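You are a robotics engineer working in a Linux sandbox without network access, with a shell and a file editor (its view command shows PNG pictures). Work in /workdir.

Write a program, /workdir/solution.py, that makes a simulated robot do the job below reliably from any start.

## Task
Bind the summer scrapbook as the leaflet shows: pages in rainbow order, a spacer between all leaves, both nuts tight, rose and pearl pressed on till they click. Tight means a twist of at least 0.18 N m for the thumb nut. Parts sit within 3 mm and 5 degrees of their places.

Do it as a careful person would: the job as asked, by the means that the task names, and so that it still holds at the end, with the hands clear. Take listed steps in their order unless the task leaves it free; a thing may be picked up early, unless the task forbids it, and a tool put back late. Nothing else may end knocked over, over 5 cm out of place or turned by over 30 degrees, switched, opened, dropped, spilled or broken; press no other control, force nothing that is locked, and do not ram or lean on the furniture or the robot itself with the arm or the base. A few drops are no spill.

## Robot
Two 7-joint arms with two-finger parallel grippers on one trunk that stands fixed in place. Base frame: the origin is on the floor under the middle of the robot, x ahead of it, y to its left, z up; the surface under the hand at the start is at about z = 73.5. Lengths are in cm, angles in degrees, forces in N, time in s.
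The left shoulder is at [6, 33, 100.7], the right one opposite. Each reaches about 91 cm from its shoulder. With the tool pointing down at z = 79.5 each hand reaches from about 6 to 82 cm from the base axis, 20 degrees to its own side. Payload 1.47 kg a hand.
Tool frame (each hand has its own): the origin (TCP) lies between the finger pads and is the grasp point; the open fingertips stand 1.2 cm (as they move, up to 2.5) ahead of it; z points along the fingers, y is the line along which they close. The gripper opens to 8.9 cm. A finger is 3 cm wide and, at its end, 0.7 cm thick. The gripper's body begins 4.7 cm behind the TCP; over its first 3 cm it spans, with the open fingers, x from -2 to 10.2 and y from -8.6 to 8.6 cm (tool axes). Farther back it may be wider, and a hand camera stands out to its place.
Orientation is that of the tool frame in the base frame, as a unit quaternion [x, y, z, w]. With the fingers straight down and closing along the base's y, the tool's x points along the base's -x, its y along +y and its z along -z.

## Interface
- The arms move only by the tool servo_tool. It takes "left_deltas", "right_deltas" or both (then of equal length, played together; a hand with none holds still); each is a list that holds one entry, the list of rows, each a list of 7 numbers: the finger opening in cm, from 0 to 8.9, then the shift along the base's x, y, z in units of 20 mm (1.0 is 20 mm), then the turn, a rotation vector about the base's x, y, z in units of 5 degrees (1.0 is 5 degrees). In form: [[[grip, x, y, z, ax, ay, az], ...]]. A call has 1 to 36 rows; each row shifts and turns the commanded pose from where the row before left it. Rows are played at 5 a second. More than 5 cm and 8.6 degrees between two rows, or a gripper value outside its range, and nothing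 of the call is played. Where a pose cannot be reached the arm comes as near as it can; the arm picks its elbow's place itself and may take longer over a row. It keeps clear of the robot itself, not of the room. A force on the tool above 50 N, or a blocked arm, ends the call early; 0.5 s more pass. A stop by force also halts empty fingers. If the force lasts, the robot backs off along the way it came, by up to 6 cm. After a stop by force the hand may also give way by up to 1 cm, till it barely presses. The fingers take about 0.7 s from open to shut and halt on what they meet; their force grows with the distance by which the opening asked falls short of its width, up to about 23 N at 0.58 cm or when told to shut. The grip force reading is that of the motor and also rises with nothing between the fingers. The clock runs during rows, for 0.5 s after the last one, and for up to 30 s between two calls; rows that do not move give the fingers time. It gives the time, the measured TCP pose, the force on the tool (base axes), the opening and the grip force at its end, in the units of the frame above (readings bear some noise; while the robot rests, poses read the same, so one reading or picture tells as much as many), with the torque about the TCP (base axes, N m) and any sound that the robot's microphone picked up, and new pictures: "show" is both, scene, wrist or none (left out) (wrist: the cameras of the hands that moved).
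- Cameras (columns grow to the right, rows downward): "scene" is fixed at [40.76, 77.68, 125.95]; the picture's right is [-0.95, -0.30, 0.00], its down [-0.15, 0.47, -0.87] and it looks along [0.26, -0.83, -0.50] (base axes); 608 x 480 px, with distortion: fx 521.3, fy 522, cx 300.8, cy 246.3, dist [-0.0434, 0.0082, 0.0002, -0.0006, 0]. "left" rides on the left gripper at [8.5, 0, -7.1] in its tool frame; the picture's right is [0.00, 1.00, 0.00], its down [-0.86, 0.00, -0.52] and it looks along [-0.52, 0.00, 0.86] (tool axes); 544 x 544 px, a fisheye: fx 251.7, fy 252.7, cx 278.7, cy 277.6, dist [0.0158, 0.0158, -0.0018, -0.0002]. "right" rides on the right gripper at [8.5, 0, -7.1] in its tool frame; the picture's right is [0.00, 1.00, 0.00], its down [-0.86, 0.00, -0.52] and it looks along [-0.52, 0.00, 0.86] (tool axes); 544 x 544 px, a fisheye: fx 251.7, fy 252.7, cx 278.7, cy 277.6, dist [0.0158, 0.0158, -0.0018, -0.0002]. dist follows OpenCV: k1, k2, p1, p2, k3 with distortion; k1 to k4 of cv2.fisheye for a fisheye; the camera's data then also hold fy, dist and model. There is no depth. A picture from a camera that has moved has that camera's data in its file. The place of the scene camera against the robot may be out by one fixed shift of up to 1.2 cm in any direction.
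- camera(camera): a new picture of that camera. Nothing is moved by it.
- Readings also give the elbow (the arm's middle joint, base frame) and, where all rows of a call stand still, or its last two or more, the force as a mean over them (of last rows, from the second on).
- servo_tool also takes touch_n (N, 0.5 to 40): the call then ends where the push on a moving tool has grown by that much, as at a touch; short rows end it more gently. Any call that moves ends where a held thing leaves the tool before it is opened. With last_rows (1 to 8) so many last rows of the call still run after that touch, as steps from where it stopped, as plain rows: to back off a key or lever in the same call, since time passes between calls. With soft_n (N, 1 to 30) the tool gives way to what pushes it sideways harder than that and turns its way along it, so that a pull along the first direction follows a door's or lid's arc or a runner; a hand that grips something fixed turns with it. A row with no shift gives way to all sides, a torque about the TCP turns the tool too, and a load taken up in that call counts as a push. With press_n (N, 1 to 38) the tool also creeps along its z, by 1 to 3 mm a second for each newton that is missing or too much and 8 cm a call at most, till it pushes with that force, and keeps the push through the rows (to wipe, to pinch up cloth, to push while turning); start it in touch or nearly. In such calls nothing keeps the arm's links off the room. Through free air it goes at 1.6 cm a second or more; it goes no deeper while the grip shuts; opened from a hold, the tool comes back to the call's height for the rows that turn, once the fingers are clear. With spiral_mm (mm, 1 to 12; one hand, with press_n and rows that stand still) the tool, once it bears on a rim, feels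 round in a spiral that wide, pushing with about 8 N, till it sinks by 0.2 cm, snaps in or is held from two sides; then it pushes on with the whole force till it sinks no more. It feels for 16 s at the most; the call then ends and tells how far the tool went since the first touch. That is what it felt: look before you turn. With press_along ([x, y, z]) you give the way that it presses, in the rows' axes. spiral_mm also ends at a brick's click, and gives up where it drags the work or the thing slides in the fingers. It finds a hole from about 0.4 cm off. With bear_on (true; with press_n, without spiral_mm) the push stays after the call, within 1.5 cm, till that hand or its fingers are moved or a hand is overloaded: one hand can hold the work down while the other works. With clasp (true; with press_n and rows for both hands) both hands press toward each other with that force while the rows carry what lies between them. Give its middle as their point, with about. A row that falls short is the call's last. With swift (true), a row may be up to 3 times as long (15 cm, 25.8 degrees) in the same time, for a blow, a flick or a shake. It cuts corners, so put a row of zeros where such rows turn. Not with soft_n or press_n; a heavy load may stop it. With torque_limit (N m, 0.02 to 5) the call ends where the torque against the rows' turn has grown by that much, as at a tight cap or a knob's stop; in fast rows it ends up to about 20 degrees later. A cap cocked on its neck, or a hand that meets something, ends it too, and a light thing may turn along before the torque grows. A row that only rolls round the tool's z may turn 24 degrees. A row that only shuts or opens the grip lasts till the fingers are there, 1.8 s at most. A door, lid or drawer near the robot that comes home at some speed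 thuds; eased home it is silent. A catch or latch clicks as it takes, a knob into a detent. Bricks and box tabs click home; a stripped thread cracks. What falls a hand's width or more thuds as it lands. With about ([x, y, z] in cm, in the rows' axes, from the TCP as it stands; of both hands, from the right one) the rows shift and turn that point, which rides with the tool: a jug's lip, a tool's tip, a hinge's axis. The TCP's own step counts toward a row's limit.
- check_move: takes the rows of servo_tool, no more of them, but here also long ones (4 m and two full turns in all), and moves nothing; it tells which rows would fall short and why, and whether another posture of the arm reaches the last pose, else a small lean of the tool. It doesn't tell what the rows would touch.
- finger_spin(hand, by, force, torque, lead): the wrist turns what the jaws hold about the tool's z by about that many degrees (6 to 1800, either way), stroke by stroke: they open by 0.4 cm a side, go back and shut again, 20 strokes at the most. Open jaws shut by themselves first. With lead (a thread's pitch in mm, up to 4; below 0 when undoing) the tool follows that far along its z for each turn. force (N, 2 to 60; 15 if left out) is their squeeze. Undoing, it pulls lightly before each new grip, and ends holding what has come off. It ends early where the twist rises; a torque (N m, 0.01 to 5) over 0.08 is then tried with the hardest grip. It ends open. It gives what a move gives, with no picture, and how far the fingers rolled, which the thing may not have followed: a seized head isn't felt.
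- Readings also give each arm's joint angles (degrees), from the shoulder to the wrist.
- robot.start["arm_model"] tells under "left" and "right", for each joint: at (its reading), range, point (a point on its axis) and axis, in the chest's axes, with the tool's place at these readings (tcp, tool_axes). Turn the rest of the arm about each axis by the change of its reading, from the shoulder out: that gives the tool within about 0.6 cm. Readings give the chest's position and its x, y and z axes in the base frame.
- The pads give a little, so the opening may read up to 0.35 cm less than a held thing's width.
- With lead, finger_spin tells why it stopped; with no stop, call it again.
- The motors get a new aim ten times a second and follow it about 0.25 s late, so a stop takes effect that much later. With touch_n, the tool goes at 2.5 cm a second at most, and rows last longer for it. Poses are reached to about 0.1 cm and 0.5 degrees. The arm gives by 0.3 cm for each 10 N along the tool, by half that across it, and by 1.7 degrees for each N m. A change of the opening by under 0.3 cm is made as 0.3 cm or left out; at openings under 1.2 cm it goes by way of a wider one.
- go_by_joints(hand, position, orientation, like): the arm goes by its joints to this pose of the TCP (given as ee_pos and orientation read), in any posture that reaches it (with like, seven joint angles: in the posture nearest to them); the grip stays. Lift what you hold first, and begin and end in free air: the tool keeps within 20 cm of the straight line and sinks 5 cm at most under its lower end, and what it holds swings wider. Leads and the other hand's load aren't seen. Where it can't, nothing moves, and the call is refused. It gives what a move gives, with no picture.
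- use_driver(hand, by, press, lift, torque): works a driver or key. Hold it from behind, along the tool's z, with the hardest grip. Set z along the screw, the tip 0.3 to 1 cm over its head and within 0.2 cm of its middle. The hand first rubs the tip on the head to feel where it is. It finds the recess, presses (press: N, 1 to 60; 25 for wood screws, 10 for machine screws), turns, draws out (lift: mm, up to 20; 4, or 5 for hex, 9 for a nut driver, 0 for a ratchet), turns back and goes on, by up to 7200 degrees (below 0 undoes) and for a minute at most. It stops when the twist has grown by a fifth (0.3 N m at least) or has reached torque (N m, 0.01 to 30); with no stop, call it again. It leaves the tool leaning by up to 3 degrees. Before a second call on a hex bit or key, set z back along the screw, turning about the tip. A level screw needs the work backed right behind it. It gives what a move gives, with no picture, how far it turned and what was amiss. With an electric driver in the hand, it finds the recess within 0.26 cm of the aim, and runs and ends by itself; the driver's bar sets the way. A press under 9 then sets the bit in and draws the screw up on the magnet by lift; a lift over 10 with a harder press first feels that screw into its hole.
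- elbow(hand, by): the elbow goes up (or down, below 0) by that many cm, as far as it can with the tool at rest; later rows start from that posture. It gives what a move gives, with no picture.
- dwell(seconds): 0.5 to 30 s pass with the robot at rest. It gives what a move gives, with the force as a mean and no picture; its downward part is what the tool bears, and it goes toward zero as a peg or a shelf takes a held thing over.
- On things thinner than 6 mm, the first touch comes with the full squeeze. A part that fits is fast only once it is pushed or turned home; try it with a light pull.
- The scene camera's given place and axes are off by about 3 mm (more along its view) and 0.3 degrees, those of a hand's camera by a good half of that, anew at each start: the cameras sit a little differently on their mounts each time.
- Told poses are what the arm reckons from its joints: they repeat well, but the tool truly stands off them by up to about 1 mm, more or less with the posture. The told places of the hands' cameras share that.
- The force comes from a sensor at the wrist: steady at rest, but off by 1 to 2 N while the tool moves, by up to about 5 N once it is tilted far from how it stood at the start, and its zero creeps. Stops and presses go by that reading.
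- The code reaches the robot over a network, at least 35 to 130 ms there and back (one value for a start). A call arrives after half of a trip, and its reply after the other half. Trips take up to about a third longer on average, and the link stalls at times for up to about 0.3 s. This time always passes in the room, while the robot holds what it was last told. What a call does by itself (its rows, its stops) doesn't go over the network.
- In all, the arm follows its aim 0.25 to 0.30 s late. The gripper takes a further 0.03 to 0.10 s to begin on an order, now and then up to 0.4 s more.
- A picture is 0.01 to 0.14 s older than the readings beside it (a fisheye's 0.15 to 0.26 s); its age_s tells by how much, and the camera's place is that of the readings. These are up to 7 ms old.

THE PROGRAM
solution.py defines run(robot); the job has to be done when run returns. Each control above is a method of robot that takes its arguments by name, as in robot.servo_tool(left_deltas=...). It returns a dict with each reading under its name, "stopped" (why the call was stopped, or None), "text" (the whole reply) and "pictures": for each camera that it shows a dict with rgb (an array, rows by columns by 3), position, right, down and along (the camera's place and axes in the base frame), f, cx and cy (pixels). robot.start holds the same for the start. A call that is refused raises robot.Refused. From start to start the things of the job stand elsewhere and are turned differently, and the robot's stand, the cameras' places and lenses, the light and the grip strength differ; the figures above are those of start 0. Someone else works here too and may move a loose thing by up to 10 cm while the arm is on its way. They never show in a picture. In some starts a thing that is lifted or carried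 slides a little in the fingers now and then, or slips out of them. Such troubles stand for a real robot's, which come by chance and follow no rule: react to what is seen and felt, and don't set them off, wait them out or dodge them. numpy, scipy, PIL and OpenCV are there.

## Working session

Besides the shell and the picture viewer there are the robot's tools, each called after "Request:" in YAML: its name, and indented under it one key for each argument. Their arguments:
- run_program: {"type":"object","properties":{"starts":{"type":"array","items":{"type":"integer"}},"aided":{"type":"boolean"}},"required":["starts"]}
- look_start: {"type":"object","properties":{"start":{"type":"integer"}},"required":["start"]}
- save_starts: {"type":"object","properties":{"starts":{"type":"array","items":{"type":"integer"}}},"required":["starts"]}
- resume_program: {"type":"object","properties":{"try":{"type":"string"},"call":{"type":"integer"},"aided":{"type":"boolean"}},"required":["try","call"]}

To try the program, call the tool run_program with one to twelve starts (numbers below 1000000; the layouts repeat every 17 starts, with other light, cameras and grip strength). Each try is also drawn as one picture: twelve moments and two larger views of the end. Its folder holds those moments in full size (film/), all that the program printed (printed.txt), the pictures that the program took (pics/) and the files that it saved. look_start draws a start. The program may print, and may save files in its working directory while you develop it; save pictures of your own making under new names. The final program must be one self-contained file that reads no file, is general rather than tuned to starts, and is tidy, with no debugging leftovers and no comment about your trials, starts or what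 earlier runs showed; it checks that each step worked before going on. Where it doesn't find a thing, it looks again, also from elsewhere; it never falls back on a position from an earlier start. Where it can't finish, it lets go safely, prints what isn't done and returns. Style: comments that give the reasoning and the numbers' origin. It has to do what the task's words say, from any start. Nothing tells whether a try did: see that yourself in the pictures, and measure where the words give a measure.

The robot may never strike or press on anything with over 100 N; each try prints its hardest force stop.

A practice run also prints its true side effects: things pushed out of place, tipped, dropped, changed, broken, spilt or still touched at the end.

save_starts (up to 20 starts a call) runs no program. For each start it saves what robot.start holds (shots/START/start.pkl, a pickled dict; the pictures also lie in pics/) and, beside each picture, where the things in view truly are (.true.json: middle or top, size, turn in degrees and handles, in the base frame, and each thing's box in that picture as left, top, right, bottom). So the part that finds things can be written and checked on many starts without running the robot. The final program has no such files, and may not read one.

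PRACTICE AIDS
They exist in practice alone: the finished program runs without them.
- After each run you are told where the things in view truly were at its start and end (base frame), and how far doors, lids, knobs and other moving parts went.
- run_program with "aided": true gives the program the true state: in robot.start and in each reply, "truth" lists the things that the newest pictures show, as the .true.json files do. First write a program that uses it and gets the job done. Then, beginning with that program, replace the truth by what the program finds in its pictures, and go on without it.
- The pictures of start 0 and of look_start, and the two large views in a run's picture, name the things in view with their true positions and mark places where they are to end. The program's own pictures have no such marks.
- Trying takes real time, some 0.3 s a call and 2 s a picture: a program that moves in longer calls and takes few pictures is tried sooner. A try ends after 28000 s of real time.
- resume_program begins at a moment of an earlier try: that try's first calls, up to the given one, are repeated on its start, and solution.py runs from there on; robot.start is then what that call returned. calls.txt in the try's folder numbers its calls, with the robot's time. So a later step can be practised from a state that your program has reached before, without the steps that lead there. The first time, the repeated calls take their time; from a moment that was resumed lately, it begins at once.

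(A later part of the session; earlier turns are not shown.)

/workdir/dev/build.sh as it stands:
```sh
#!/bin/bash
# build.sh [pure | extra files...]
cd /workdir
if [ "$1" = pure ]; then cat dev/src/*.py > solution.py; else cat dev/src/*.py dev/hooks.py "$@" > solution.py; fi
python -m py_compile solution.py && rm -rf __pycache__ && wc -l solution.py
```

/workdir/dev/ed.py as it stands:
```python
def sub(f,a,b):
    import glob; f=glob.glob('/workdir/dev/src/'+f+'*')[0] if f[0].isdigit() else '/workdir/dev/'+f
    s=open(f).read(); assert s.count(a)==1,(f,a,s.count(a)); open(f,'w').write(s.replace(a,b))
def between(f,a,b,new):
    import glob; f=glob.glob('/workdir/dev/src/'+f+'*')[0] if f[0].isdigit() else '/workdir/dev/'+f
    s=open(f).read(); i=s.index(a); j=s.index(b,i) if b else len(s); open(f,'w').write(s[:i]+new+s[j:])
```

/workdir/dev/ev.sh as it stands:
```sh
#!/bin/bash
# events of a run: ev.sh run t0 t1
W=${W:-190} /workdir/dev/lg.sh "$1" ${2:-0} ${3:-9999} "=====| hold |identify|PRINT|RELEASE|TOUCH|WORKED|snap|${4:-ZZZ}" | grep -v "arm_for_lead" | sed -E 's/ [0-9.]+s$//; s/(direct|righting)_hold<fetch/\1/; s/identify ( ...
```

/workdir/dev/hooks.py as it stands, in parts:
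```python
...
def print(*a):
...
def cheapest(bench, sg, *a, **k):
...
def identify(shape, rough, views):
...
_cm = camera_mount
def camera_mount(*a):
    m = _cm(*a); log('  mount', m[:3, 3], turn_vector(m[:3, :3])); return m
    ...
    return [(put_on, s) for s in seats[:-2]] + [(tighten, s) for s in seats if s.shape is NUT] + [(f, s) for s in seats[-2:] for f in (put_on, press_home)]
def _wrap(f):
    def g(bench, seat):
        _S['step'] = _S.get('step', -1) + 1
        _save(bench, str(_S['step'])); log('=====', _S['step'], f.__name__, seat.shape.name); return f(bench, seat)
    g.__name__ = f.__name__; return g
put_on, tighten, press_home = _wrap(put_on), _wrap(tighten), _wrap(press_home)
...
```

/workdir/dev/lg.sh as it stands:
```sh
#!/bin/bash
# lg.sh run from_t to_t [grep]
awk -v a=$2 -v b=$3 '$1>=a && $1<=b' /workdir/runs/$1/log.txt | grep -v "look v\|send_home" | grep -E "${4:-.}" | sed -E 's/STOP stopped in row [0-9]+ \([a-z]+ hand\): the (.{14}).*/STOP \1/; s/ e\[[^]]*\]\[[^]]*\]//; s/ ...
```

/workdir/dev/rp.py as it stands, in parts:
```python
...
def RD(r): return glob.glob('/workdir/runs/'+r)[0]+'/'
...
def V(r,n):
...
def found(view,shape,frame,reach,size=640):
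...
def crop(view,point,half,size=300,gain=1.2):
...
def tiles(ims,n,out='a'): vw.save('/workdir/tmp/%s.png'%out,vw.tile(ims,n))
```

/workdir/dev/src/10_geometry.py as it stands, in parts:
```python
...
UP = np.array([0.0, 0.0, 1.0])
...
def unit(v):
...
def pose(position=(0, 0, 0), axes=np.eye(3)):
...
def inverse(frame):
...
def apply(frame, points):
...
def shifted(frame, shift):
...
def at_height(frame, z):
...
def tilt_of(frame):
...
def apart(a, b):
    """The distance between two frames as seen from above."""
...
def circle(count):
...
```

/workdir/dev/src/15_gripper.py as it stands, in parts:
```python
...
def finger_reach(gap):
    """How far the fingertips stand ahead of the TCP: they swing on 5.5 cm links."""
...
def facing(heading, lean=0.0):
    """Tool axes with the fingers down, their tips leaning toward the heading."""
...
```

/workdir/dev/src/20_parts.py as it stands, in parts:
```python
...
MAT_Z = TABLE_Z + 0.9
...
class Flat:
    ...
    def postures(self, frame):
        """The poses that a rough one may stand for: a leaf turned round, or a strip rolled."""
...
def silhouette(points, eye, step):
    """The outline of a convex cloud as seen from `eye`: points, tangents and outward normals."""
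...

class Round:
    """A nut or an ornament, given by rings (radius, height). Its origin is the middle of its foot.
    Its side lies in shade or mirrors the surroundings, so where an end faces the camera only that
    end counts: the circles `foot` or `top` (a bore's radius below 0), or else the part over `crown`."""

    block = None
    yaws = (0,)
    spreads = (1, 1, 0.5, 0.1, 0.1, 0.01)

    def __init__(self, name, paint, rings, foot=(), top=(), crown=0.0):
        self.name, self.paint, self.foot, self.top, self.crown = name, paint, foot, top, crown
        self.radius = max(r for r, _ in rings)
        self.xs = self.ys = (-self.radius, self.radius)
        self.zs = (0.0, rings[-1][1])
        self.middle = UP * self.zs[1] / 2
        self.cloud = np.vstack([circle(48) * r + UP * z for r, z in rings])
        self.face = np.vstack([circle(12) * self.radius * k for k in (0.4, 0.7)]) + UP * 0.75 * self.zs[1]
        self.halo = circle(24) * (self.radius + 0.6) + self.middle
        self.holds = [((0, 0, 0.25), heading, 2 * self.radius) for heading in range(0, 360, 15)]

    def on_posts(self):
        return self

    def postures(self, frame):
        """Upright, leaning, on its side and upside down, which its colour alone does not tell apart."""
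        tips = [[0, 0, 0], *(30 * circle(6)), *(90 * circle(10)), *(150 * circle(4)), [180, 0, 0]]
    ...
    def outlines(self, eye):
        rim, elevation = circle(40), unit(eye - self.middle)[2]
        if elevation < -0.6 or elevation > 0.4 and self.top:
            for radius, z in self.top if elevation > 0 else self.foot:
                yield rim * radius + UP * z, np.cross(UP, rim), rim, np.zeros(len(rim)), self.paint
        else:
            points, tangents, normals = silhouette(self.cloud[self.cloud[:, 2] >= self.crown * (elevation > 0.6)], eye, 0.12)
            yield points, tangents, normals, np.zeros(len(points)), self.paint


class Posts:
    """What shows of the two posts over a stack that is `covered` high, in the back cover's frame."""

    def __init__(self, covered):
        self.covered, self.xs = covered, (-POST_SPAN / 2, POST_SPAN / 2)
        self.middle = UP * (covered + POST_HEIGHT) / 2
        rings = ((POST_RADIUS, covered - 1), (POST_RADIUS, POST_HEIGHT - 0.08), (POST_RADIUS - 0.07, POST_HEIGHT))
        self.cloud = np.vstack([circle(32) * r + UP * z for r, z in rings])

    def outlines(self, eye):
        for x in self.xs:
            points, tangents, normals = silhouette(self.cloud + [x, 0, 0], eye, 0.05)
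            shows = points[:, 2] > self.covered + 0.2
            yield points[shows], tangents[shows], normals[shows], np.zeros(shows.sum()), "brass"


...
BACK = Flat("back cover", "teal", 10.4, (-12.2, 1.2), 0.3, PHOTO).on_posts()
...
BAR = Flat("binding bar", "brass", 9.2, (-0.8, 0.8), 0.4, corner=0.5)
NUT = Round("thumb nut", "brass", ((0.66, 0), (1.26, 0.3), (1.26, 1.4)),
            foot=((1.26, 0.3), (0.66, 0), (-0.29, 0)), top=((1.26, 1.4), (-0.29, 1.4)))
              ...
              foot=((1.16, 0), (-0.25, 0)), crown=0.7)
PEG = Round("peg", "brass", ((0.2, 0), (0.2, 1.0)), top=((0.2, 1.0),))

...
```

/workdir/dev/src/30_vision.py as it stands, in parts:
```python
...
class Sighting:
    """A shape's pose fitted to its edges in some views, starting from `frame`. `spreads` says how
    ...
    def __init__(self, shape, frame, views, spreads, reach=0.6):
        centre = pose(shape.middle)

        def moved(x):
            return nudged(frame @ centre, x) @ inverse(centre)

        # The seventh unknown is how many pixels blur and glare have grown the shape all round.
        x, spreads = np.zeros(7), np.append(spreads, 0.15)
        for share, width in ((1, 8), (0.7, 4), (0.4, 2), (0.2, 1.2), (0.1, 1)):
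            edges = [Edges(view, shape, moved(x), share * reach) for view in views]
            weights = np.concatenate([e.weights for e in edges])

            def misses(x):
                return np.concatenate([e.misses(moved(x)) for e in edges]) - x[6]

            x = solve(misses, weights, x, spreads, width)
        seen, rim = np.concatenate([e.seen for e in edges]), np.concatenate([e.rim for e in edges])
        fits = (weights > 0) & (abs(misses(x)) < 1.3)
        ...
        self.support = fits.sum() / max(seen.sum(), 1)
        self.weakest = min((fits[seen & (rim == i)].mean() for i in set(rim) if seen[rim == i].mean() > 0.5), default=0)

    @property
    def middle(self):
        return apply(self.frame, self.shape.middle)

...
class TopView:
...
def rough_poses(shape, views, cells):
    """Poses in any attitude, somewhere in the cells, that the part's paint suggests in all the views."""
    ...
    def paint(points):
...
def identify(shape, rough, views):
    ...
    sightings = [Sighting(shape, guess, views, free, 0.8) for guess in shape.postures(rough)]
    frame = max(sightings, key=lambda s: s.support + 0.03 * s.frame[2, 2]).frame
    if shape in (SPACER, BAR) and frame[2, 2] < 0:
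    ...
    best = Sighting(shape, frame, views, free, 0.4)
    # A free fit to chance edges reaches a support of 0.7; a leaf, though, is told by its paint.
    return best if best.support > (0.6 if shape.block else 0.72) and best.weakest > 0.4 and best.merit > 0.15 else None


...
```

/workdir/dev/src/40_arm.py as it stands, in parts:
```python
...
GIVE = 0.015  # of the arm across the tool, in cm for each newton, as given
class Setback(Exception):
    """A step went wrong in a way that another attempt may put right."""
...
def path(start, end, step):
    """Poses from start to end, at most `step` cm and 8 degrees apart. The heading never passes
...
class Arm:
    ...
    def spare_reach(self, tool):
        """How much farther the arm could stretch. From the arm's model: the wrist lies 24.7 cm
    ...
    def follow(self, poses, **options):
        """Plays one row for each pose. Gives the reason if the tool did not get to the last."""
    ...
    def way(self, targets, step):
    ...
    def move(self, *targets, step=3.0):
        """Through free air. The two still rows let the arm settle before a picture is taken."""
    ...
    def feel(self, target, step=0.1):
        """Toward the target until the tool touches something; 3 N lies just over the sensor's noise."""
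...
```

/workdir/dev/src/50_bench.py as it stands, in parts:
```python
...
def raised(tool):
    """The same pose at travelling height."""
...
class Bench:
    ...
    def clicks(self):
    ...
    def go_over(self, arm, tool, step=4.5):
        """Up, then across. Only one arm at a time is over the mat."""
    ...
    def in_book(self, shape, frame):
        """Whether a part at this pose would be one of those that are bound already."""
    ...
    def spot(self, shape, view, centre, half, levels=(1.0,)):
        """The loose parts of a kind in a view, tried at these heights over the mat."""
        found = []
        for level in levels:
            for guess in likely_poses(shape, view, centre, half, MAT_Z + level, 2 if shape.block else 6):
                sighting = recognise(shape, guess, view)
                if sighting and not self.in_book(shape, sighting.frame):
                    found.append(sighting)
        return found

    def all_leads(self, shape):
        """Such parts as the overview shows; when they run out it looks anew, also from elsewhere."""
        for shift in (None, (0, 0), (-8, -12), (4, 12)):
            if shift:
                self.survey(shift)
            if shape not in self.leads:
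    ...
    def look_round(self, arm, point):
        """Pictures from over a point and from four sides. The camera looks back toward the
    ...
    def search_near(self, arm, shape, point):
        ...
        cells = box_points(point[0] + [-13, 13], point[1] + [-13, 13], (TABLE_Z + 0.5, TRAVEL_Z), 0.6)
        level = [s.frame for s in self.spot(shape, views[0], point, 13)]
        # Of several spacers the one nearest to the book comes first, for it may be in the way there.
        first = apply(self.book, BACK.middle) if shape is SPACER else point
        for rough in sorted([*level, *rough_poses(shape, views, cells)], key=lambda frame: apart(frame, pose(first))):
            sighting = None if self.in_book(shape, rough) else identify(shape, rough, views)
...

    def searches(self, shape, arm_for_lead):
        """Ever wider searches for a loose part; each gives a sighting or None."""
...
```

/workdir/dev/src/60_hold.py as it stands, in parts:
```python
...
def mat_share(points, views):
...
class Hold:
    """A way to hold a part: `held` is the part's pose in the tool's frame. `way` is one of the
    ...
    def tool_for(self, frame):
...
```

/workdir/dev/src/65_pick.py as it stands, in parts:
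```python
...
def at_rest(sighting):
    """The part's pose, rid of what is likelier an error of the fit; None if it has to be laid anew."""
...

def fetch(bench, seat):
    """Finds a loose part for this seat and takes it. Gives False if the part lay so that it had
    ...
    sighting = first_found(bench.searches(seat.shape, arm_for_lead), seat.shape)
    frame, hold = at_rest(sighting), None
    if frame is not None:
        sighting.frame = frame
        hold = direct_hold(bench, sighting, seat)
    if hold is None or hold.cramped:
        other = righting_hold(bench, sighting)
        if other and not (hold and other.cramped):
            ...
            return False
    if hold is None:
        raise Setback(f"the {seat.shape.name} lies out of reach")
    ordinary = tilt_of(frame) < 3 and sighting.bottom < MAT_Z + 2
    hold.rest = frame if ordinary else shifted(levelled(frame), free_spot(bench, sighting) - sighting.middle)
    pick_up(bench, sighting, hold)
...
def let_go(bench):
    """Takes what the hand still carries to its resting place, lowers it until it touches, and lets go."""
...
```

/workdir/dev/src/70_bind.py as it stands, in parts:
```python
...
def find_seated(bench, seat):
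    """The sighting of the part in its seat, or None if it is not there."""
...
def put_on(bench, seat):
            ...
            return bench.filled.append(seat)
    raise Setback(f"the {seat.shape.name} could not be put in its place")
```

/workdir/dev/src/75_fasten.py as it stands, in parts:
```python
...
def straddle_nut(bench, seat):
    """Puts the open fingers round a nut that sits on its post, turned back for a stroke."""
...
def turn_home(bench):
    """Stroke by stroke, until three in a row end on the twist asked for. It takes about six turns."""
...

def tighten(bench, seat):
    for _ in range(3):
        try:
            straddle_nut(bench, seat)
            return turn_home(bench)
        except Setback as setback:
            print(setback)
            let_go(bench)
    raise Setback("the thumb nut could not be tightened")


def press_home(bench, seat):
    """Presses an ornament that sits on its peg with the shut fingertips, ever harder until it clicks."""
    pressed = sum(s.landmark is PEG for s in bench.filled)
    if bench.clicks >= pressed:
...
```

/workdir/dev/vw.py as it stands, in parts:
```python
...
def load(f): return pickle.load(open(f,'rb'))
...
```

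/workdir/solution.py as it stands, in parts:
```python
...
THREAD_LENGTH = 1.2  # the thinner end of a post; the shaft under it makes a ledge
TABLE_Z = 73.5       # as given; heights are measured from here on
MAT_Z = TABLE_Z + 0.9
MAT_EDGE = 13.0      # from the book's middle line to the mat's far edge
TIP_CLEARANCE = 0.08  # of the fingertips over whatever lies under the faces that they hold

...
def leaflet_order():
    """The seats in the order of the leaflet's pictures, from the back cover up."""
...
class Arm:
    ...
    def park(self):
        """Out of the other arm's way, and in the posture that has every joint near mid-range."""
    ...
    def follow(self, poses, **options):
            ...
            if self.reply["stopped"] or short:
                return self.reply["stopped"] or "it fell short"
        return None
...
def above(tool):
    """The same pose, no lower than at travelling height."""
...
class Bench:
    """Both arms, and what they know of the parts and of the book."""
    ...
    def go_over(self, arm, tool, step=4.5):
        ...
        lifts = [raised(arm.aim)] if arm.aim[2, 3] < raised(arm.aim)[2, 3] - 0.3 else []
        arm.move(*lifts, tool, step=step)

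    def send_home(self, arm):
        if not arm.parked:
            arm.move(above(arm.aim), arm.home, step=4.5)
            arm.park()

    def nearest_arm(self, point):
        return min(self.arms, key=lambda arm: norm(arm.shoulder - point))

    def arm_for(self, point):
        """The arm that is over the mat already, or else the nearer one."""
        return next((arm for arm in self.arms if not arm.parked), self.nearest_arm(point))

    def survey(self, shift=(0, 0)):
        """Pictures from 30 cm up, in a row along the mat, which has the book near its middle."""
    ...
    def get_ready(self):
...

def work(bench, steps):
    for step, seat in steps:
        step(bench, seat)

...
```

```bash
cd /workdir/dev && W=170 ./ev.sh '036_*' | sed 's/righting_hold<run//'; cat > idv.py <<'EOF'
from rp import *
import re
r=sys.argv[1]; L=[l for l in open(RD(r)+'log.txt') if 'FOUND' in l]; ims=[]
for i in map(int,sys.argv[2:]):
    l=L[i]; ns=eval(re.search(r'\[[0-9, ]+\]',l).group(0)); p=np.array(re.search(r'FOUND \[([^]]*)\]',l).group(1).split(),float)
    ims+=[crop(V(r,n),p,2,130,1.1) for n in ns]
tiles(ims,10)
EOF
python idv.py '036_*' 1 2 4 5 7 8
```

```text
 992.4 id pearl v4 [60.2 -38.7 75.4] FOUND [60.21 -38.68 75.17] t1 s1.00 w1.00 m0.88
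 992.4 hold  pearl right w 2.34 cost 24.1+8.9 from [61.22 -38.68 77.49] [0. 24. 0.] to [57.95 -33.93 77.08] [0. -53. 0.] tilt 178>101
1024.8 RELEASE pearl [0.01 -0.04 0.11 -0.01 0.03 -0.1 ] [-0.6 -0.1 1.6]
1038.4 id pearl v10 [60.1 -34. 75.7] FOUND [59.8 -33.99 75.61] t97 s0.81 w0.81 m0.45
1038.4 hold  pearl right w 2.34 cost 6.0+9.8 from [60.06 -34. 77.27] [0. 6. -3.] to [58.74 -38.66 76.77] [-3. -54. -3.] tilt 97>36
1069.4 RELEASE pearl [-0.02 0.03 0.27 -0.05 0.23 0.25] [-0.7 -0.4 1.1]
1082.6 id pearl v16 [59.5 -38.6 75.5] FOUND [59.5 -38.72 75.7 ] t2 s1.00 w1.00 m0.80
1094.5 id rose v21 [60. -47. 74.9] FOUND [60.03 -47.01 75.26] t2 s0.95 w0.95 m0.82
1094.5 hold  rose right w 2.52 cost 24.2+9.1 from [61.04 -47.01 77.46] [0. 24. 0.] to [59.04 -42.51 77.21] [0. -53. 0.] tilt 178>101
1125.1 RELEASE rose [-0.01 -0.07 0.06 -0.2 0.01 -0.16] [-0.6 -0.6 1.3]
1138.3 id rose v27 [61. -43.1 74.4] FOUND [60.96 -43.05 75.63] t85 s0.79 w0.79 m0.48
1138.3 hold  rose right w 2.52 cost 18.2+0.0 from [60.19 -43.05 77.46] [0. -18. 0.] to [60.69 -33.79 77.59] [-0. 26. 0.] tilt 85>40
1168.9 RELEASE rose [0.01 -0.01 -0.09 -0.08 -0.16 0.04] [-0.4 0.3 0.1]
1181.4 id rose v33 [60.9 -34.1 75.3] FOUND [60.9 -34. 75.2] t2 s0.96 w0.96 m0.79
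1199.7 id thumb nut v38 [77.9 23.2 74.6] FOUND [78.08 23.14 75. ] t11 s0.87 w0.76 m0.63
1199.7 hold  thumb nut left w 2.52 cost 24.3+10.0 from [76.92 23.14 77.19] [0. -6. 0.] to [57.75 23.14 76.33] [0. -55. 0.] tilt 178>129
1199.7 hold  thumb nut left w 2.52 cost 58.9+0.2 from [77.32 23.14 77.41] [-0. -42. -0.] to [61.96 23.14 77.37] [-0. 27. -0.] tilt 178>109
1227.4 RELEASE thumb nut [16.05 0.02 0.12 -0.07 -28.2 0.18] [0.9 0.1 -0.2]
1239.3 id thumb nut v44 [75.4 23. 75.3] FOUND [75.43 22.99 75.02] t177 s0.88 w0.64 m0.64
1239.3 hold  thumb nut left w 2.53 cost 27.0+7.2 from [74.78 23.76 77.34] [-18. -15. 130.] to [58.09 22.4 77.43] [15. -47. -1.] tilt 177>105
1276.9 RELEASE thumb nut [-0.01 -0.01 0.05 -0.12 0.14 0.05] [0.9 0.1 1.1]
1290.2 id thumb nut v50 [59.8 21.8 74.8] FOUND [59.48 21.86 75.72] t92 s0.72 w0.71 m0.20
```

View /workdir/tmp/a.png

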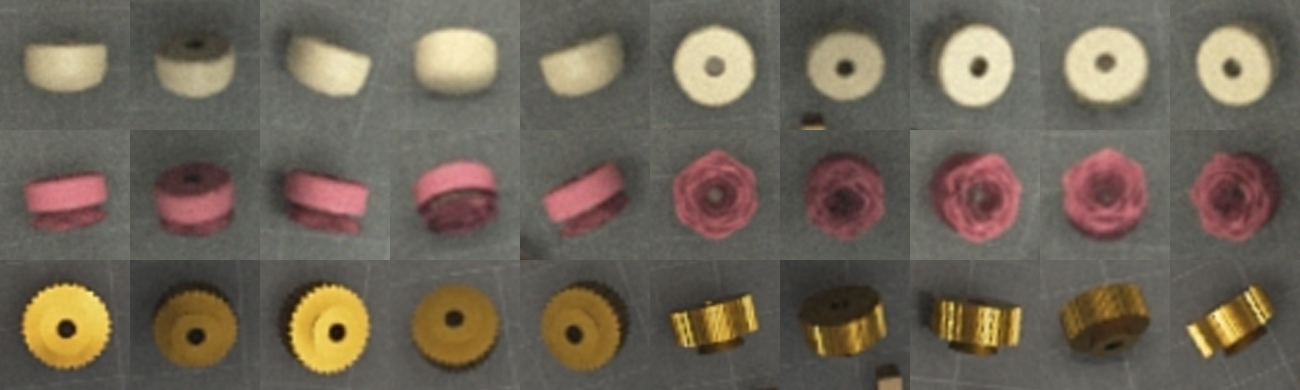

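```bash
cd /workdir/dev && cat > /tmp/e7.py <<'EOF'
import sys; sys.path.insert(0,'/workdir/dev')
from ed import *
between('20','class Round:','        self.face = np.vstack([circle(12)','''class Round:
    """A nut or an ornament; its origin is the middle of its foot. It is given by rings (radius,
    height): those of its body, of a band that stands out from the side, and of the edges on its
    two ends, where a bore's radius is below 0. Seen from above, all under `crown` is lost in shade."""

    block = None
    yaws = (0,)
    spreads = (1, 1, 0.5, 0.1, 0.1, 0.01)

    def __init__(self, name, paint, body, band=(), foot=(), top=(), crown=0.0):
        self.name, self.paint, self.foot, self.top, self.crown = name, paint, foot, top, crown
        self.radius = max(r for r, _ in body)
        self.xs = self.ys = (-self.radius, self.radius)
        self.zs = (0.0, body[-1][1])
        self.middle = UP * self.zs[1] / 2
        self.solids = [np.vstack([circle(48) * r + UP * z for r, z in rings]) for rings in (body, band) if rings]
        self.cloud = np.vstack(self.solids)
''')
between('20','        if elevation < -0.6 or elevation > 0.4','class Posts:','''        end = () if abs(elevation) < 0.35 else self.top if elevation > 0 else self.foot
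        for radius, z in end:
            yield rim * radius + UP * z, np.cross(UP, rim), rim, np.zeros(len(rim)), self.paint
        for solid in self.solids[:0 if end else 1 if abs(elevation) > 0.25 else 2]:
            points, tangents, normals = silhouette(solid[solid[:, 2] >= self.crown * (elevation > 0.6)], eye, 0.12)
            yield points, tangents, normals, np.zeros(len(points)), self.paint


''')
between('20','NUT = Round','PEG = Round','''NUT = Round("thumb nut", "brass", ((1.26, 0.3), (1.26, 1.4)), band=((0.66, 0), (0.66, 0.3)),
            foot=((1.26, 0.3), (-0.29, 0), (0.66, 0)), top=((1.26, 1.4), (-0.29, 1.4)))
ROSE = Round("rose", "rose", ((1.16, 0), (1.16, 0.7), (1.26, 1.15), (0.7, 1.55)), band=((1.16, 0), (1.16, 0.75)),
             foot=((1.16, 0), (-0.27, 0)))
PEARL = Round("pearl", "pearl", ((1.17, 0), (1.17, 0.9), (1.0, 1.25), (0.6, 1.48), (0.05, 1.58)),
              foot=((1.16, 0), (-0.27, 0)), crown=0.7)
''')
sub('30','''if seen[rim == i].mean() > 0.5), default=0)
''','''if seen[rim == i].mean() > 0.5), default=0)
        # Each rim in each view counts for or against the pose, as it fits better or worse than by chance.
        rim = np.concatenate([e.rim + 10 * i for i, e in enumerate(edges)])
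        self.evidence = sum(fits[seen & (rim == i)].mean() - 0.6 for i in set(rim[seen])) / len(views)
''')
sub('30','key=lambda s: s.support + 0.03 * s.frame[2, 2]','key=lambda s: s.evidence + 0.03 * s.frame[2, 2]')
EOF
python /tmp/e7.py; cat > h2.py <<'EOF'
from rp import *
D=[('036*',PEARL,4,[60.2,-38.7,75.2],'up'),('036*',PEARL,10,[59.8,-34,75.6],'-x'),('036*',PEARL,16,[59.5,-38.7,75.4],'down'),('034*',PEARL,4,[80.8,-38.7,74.2],'up'),('032*',PEARL,20,[77,-28.2,75.3],'up'),
('036*',ROSE,21,[60,-47,75.2],'up'),('036*',ROSE,27,[61,-43,75.6],'-x'),('036*',ROSE,33,[60.9,-34,75.2],'up'),('028*',ROSE,21,[56.4,-17.8,75.2],'up'),('032*',ROSE,4,[80.3,-33,74.9],'38 +x'),('032*',ROSE,10,[59.4,-33,75.2],'up'),
('036*',NUT,38,[78.1,23.1,75],'up?'),('036*',NUT,44,[75.4,23,75],'down'),('036*',NUT,50,[59.5,21.9,75.7],'+x'),('030*',NUT,9,[67.7,2.2,75.7],'+x+y'),('028*',NUT,14,[54.3,9.8,75.7],'side'),('034*',NUT,38,[75.5,20.5,75.1],'up')]
if __name__=='__main__':
  for r,sh,n,c,t in D:
    if sys.argv[1:] and sh.name.split()[-1] not in sys.argv[1:]: continue
    vs=[V(r,i) for i in range(n,n+5)]; p=pose(np.array(c)+[.2,-.1,.2]-sh.middle)
    ss=[Sighting(sh,q,vs,(1,1,1,15,15,15),0.8) for q in sh.postures(p)]; ss.sort(key=lambda s:-s.evidence-0.03*s.frame[2,2])
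    o=[s for s in ss if s.frame[:3,2]@ss[0].frame[:3,2]<0.8][0]
    print(sh.name[-5:],t,*['%s z%.1f e%.2f s%.2f w%.2f m%.2f |'%(np.round(s.frame[:3,2],1),s.bottom,s.evidence,s.support,s.weakest,s.merit) for s in (ss[0],o)])
EOF
python h2.py
```

```text
pearl up [-0.  0.  1.] z74.4 e0.40 s1.00 w1.00 m0.88 | [-0.6 -0.7  0.3] z73.9 e0.19 s0.79 w0.79 m0.44 |
pearl -x [-1.  -0.  -0.1] z74.5 e0.31 s0.84 w0.82 m0.49 | [0.6 0.1 0.8] z74.4 e0.14 s0.74 w0.74 m0.42 |
pearl down [ 0. -0. -1.] z74.3 e0.80 s1.00 w1.00 m0.67 | [-0.  0.  1.] z74.9 e0.40 s1.00 w1.00 m0.80 |
pearl up [0. 0. 1.] z73.4 e0.38 s0.98 w0.98 m0.82 | [0.1 0.8 0.6] z73.2 e0.26 s0.86 w0.86 m0.53 |
pearl up [-0. -0.  1.] z74.4 e0.38 s0.98 w0.98 m0.81 | [-0.6 -0.8  0.2] z73.9 e0.14 s0.74 w0.74 m0.43 |
rose up [-0. -0.  1.] z74.4 e0.33 s0.93 w0.93 m0.81 | [-0.  -0.9  0.3] z74.1 e0.23 s0.79 w0.66 m0.43 |
rose -x [-1.   0.   0.1] z74.4 e0.35 s0.80 w0.72 m0.44 | [ 1. -0. -0.] z74.4 e0.29 s0.76 w0.70 m-0.04 |
rose up [-0.  0.  1.] z74.4 e0.36 s0.96 w0.96 m0.78 | [-0.3  0.1 -0.9] z74.2 e0.22 s0.71 w0.69 m0.55 |
rose up [ 0. -0.  1.] z74.4 e0.23 s0.86 w0.86 m0.71 | [0.1 0.6 0.8] z74.4 e0.19 s0.79 w0.79 m0.53 |
rose 38 +x [0.6 0.1 0.8] z73.5 e0.27 s0.87 w0.87 m0.72 | [-0.3  0.   0.9] z73.7 e0.25 s0.85 w0.85 m0.75 |
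rose up [0. 0. 1.] z74.4 e0.36 s0.96 w0.96 m0.87 | [-0.2  0.4 -0.9] z74.3 e0.22 s0.71 w0.61 m0.59 |
b nut up? [ 0. -0. -1.] z74.3 e0.81 s0.87 w0.61 m0.58 | [-0.2  0.1  1. ] z74.2 e0.54 s0.87 w0.76 m0.62 |
b nut down [ 0. -0. -1.] z74.3 e0.85 s0.89 w0.66 m0.64 | [0. 0. 1.] z74.0 e0.44 s0.82 w0.66 m0.60 |
b nut +x [ 1.   0.1 -0.1] z74.4 e0.40 s0.76 w0.75 m0.21 | [0.8 0.2 0.6] z74.4 e0.11 s0.66 w0.65 m0.29 |
b nut +x+y [ 0.8  0.6 -0.1] z74.5 e0.30 s0.77 w0.75 m0.29 | [-0.6 -0.3  0.7] z74.7 e-0.01 s0.59 w0.53 m0.27 |
b nut side [ 0.  -1.  -0.1] z74.4 e0.37 s0.75 w0.62 m0.26 | [-0.1 -0.8  0.6] z74.1 e0.06 s0.63 w0.62 m0.25 |
b nut up [0. 0. 1.] z74.3 e0.80 s1.00 w1.00 m0.80 | [-0.1 -0.  -1. ] z74.4 e0.28 s0.69 w0.13 m0.51 |
```

```bash
cd /workdir/dev && python idv.py '036_*' 6 7 && python - <<'EOF'
import json,glob,collections
c=collections.Counter()
for f in glob.glob('/workdir/shots/*/pics/*.true.json'):
    d=json.load(open(f)); d=d if isinstance(d,list) else d.get('things',d)
    for t in d:
        if any(k in t['name'] for k in ('nut','rose','pearl')): c[t['name'],t.get('tilt')]+=1
print(c)
EOF
W=120 ./lg.sh '036_*' 1181 1200 "spot" | head -4
```

```text
Counter({('thumb nut', 0): 51})
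1181.4 spot rose 33 ['[60.9 -34. 74.9] 0.79'] 0.0s
1181.4 spot thumb nut 0 ['[75.4 15.2 74.8] 0.82', '[78. 23. 75.3] 0.36'] 0.1s
1181.4 spot thumb nut 1 ['[75.3 15. 74.8] 0.74', '[78. 23.2 75. ] 0.75'] 0.1s
1199.7 spot thumb nut 38 ['[77.9 23.2 74.6] 0.68', '[75.2 15.1 74.9] 0.52'] 0.0s
```

View /workdir/tmp/a.png

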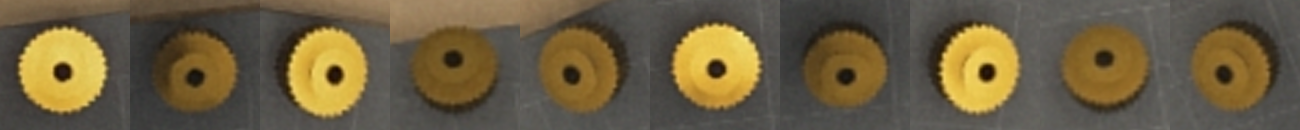

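```bash
cd /workdir/dev && cat > /tmp/e8.py <<'EOF'
import sys; sys.path.insert(0,'/workdir/dev')
from ed import *
sub('30','key=lambda s: s.evidence + 0.03 * s.frame[2, 2]','key=lambda s: s.evidence + s.merit / 2 + 0.03 * s.frame[2, 2]')
between('30','    # A free fit to chance edges','def camera_mount','''    # A free fit to chance edges reaches a support of nearly 0.7; a leaf, though, is told by its paint.
    return best if best.support > (0.6 if shape.block else 0.7) and best.weakest > 0.4 and best.merit > 0.15 else None


''')
between('50','        for rough in sorted(','    def searches','''        found = []
        for rough in sorted([*level, *rough_poses(shape, views, cells)], key=lambda frame: apart(frame, pose(first))):
            sighting = None if self.in_book(shape, rough) else identify(shape, rough, views)
            if sighting and not self.in_book(shape, sighting.frame):
                found.append(sighting)
                if sighting.support > 0.85:
                    break
        best = max(found, key=lambda s: s.support + s.merit, default=None)
        if best and apart(pose(best.middle), pose(point)) > 4:
            return identify(shape, best.frame, self.look_round(arm, best.middle))
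        return best

''')
sub('50','''        level = [s.frame for s in self.spot(shape, views[0], point, 13)]
''','''        level = [s.frame for s in self.spot(shape, views[0], point, 13)]
''')
# ---- drag
sub('65','def fetch(bench, seat):','''def drag_clear(bench, sighting):
    """Slides a part that leaves no room for a finger 4 cm out into the open, under the shut fingertips."""
    shape, middle = sighting.shape, sighting.middle
    if sighting.bottom < MAT_Z - 0.45:
        away = -sum(mat_share(middle + way * [[1.5], [3], [5]], sighting.views) * way for way in circle(16))
    else:
        away = (middle - apply(bench.book, BACK.middle)) * [1, 1, 0]
    top = shape.radius * np.sin(np.radians(tilt_of(sighting.frame))) + abs(shape.middle[2] * sighting.frame[2, 2])
    spot = UP * (top if isinstance(shape, Round) else shape.zs[1])
    base = inverse(sighting.frame) @ pose(middle)
    # With the tool leaning, the fingertips' lower corner gets in close to the book.
    holds = [Hold(arm, shape, (spot, heading, 0.0), lean, 1.2 * np.sign(lean), base)
             for arm, heading, lean in itertools.product(bench.arms, range(0, 360, 30), (-40, -25, 0, 25, 40))]
    hold = cheapest(bench, sighting, holds, [(0, shifted(sighting.frame, 4 * unit(away)))])
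    if hold is None:
        raise Setback(f"the {shape.name} lies out of reach")
    arm, tool = hold.arm, hold.tool_for(sighting.frame)
    arm.opening = 0
    bench.traces[shape].append(middle + 3 * unit(away))
    bench.go_over(arm, raised(tool))
    if arm.feel(shifted(tool, UP), step=0.5) or arm.feel(shifted(tool, -UP)):
        arm.follow(arm.way([shifted(arm.aim, 4 * unit(away))], 0.3), touch_n=8)
    arm.move(raised(arm.aim))


def fetch(bench, seat):''')
sub('65','''    frame, hold = at_rest(sighting), None
''','''    frame, hold = at_rest(sighting), None
    if sum(apart(tool, pose(sighting.middle)) < 4 for tool in bench.failed) > 2:
        bench.failed.clear()
        drag_clear(bench, sighting)
        return False
''')
sub('65','''    if hold is None:
        raise Setback(f"the {seat.shape.name} lies out of reach")
    ordinary''','''    if hold is None:
        drag_clear(bench, sighting)
        return False
    ordinary''')
sub('65','''    top = shape.radius * np.sin(np.radians(tilt_of(sighting.frame))) + abs(shape.middle[2] * sighting.frame[2, 2])
    spot = UP * (top if isinstance(shape, Round) else shape.zs[1])
''','''    spot = UP * (middle[2] - sighting.bottom if isinstance(shape, Round) else shape.zs[1])
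''')
# ---- fastening
between('75','def tighten','def press_home','''def tighten(bench, seat):
    for _ in range(4):
        try:
            straddle_nut(bench, seat)
            return turn_home(bench)
        except Setback as setback:
            print(setback)
            let_go(bench)
        if not find_seated(bench, seat):
            put_on_again(bench, seat)
    raise Setback("the thumb nut could not be tightened")


''')
between('75','def press_home',None,'''def touch_ornament(bench, seat):
    """Sets the shut fingertips on an ornament. Gives the arm and its force reading in free air,
    or None if the ornament is gone or stands on the end of its peg."""
    ornament = find_seated(bench, seat)
    if ornament is None:
        return None
    top = (bench.book @ seat.place)[2, 3] + seat.shape.zs[1]
    tool = at_height(pose(ornament.middle, facing(0)), top + finger_reach(0))
    arm = min(bench.arms, key=lambda arm: (arm.spare_reach(raised(tool)) < 1, arm.parked))
    arm.opening = 0
    bench.go_over(arm, raised(tool))
    free = arm.force
    arm.feel(shifted(tool, -UP))
    return (arm, free) if arm.tool[2, 3] < tool[2, 3] + seat.safe else None


def press_home(bench, seat):
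    """Presses an ornament onto its peg, ever harder until it clicks."""
    wanted = sum(s.landmark is PEG for s in bench.filled)
    for _ in range(3):
        if bench.clicks >= wanted:
            return
        touch = touch_ornament(bench, seat)
        if touch is None:
            put_on_again(bench, seat)
            continue
        arm, free = touch
        # Such fits are said to take up to 35 N. The arm yields sideways under the push, which is taken back.
        for force in (6, 12, 18, 24, 30, 34, 38, 38):
            if bench.clicks < wanted:
                arm.follow([shifted(arm.aim, GIVE * (arm.force - free) * [1, 1, 0])] * 12, press_n=force)
        arm.follow([shifted(arm.aim, 3 * UP)] * 3)  # part of this only takes the push off
    if bench.clicks < wanted:
        raise Setback(f"the {seat.shape.name} did not click")


''')
sub('70','''could not be put in its place")

''','''could not be put in its place")


def put_on_again(bench, seat):
    """For a part that has come off its seat before it was fastened."""
    bench.filled.remove(seat)
    bench.traces[seat.shape].append((bench.book @ seat.place)[:3, 3])
    put_on(bench, seat)

''')
EOF
python /tmp/e8.py; grep -h "feel<press_home" ../runs/025_*/log.txt ../runs/03[23]*/log.txt | sed -E 's/.*press_home +\[ *([^]]*)\].*/\1/' | awk '{printf "%s ", $3}'; echo; grep -h "find_seated<press_home" ../runs/025_*/log.txt ../runs/03[23]*/log.txt | sed -E 's/.*fit[0-9]+ ([a-z]+) .*\] \[ *([^]]*)\] rv.* d \[ *([^]]*)\].*/\1 \2 \3/' | awk '{printf "%s %s %s; ", $1,$4,$7}'
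```

```text
84.58 84.79 84.67 84.85 84.78 84.98 84.66 84.63 84.82 
rose 80.38 -0.01; pearl 80.5 0.1; rose 80.54 -0.01; pearl 80.65 0.1; rose 80.6 -0.01; pearl 80.71 0.1; rose 80.52 -0.01; rose 80.42 -0.01; pearl 80.52 0.1; rose 80.51 -0.01; pearl 80.62 0.1; pearl 80.62 0.09; 
```

```bash
cd /workdir/dev && cat > src/85_run.py <<'EOF'
# ---------------------------------------------------------------------------
# The job.
# ---------------------------------------------------------------------------

def run(robot):
    bench, seats = Bench(robot), list(leaflet_order())
    steps = [(put_on, seat) for seat in seats if seat.landmark is not PEG]
    steps += [(tighten, seat) for seat in seats if seat.shape is NUT]
    steps += [(step, seat) for seat in seats if seat.landmark is PEG for step in (put_on, press_home)]
    try:
        bench.get_ready()
        while steps:
            step, seat = steps[0]
            step(bench, seat)
            steps.pop(0)
    except (Setback, Missing) as trouble:
        print(trouble)
    with contextlib.suppress(Setback):
        let_go(bench)
    for arm in bench.arms:
        with contextlib.suppress(Setback):
            bench.send_home(arm)
    undone = ", ".join(f"{step.__name__.replace('_', ' ')} the {seat.shape.name}" for step, seat in steps)
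    print(f"Not done: {undone}." if steps else "The scrapbook is bound.")
EOF
cat > src/05_head.py <<'EOF'
"""Binds the summer scrapbook.

Onto the back cover's two posts go a spacer and a page in turn, red to violet, then a last spacer,
the front cover, the binding bar and the two thumb nuts. The nuts are turned tight, and the rose
and the pearl are pressed onto the cover's pegs until they click.

Everything is found with the hand cameras, by fitting the parts' known outlines to the pictures.
Each part is looked at once more in its seat before the next is fetched. One that was moved or has
slipped out of the fingers is searched for, stood upright if need be, and taken again.
"""

EOF
cat > /tmp/e9.py <<'EOF'
import sys; sys.path.insert(0,'/workdir/dev')
from ed import *
between('50','        arm.move(*lifts, tool, step=step)','    def nearest_arm','''        try:
            arm.move(*lifts, tool, step=step)
        except Setback as setback:
            if FELL_SHORT not in str(setback):
                raise
            # A joint may have wound up against its stop, which parking undoes.
            self.send_home(arm)
            arm.move(tool, step=step)

    def send_home(self, arm):
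        if not arm.parked:
            arm.follow(arm.way([above(arm.aim), arm.home], 4.5))
            arm.park()

''')
sub('40','or "it fell short"','or FELL_SHORT')
sub('40','''as given

''','''as given
FELL_SHORT = "it fell short"

''')
sub('hooks.py','def _wrap(f):','''def work(bench, steps):
    for step, seat in steps: step(bench, seat)
def _wrap(f):''')
EOF
python /tmp/e9.py; ./build.sh; cp -r src src_bak3; python -m pyflakes ../solution.py 2>/dev/null | head
```

```text
1758 solution.py
```

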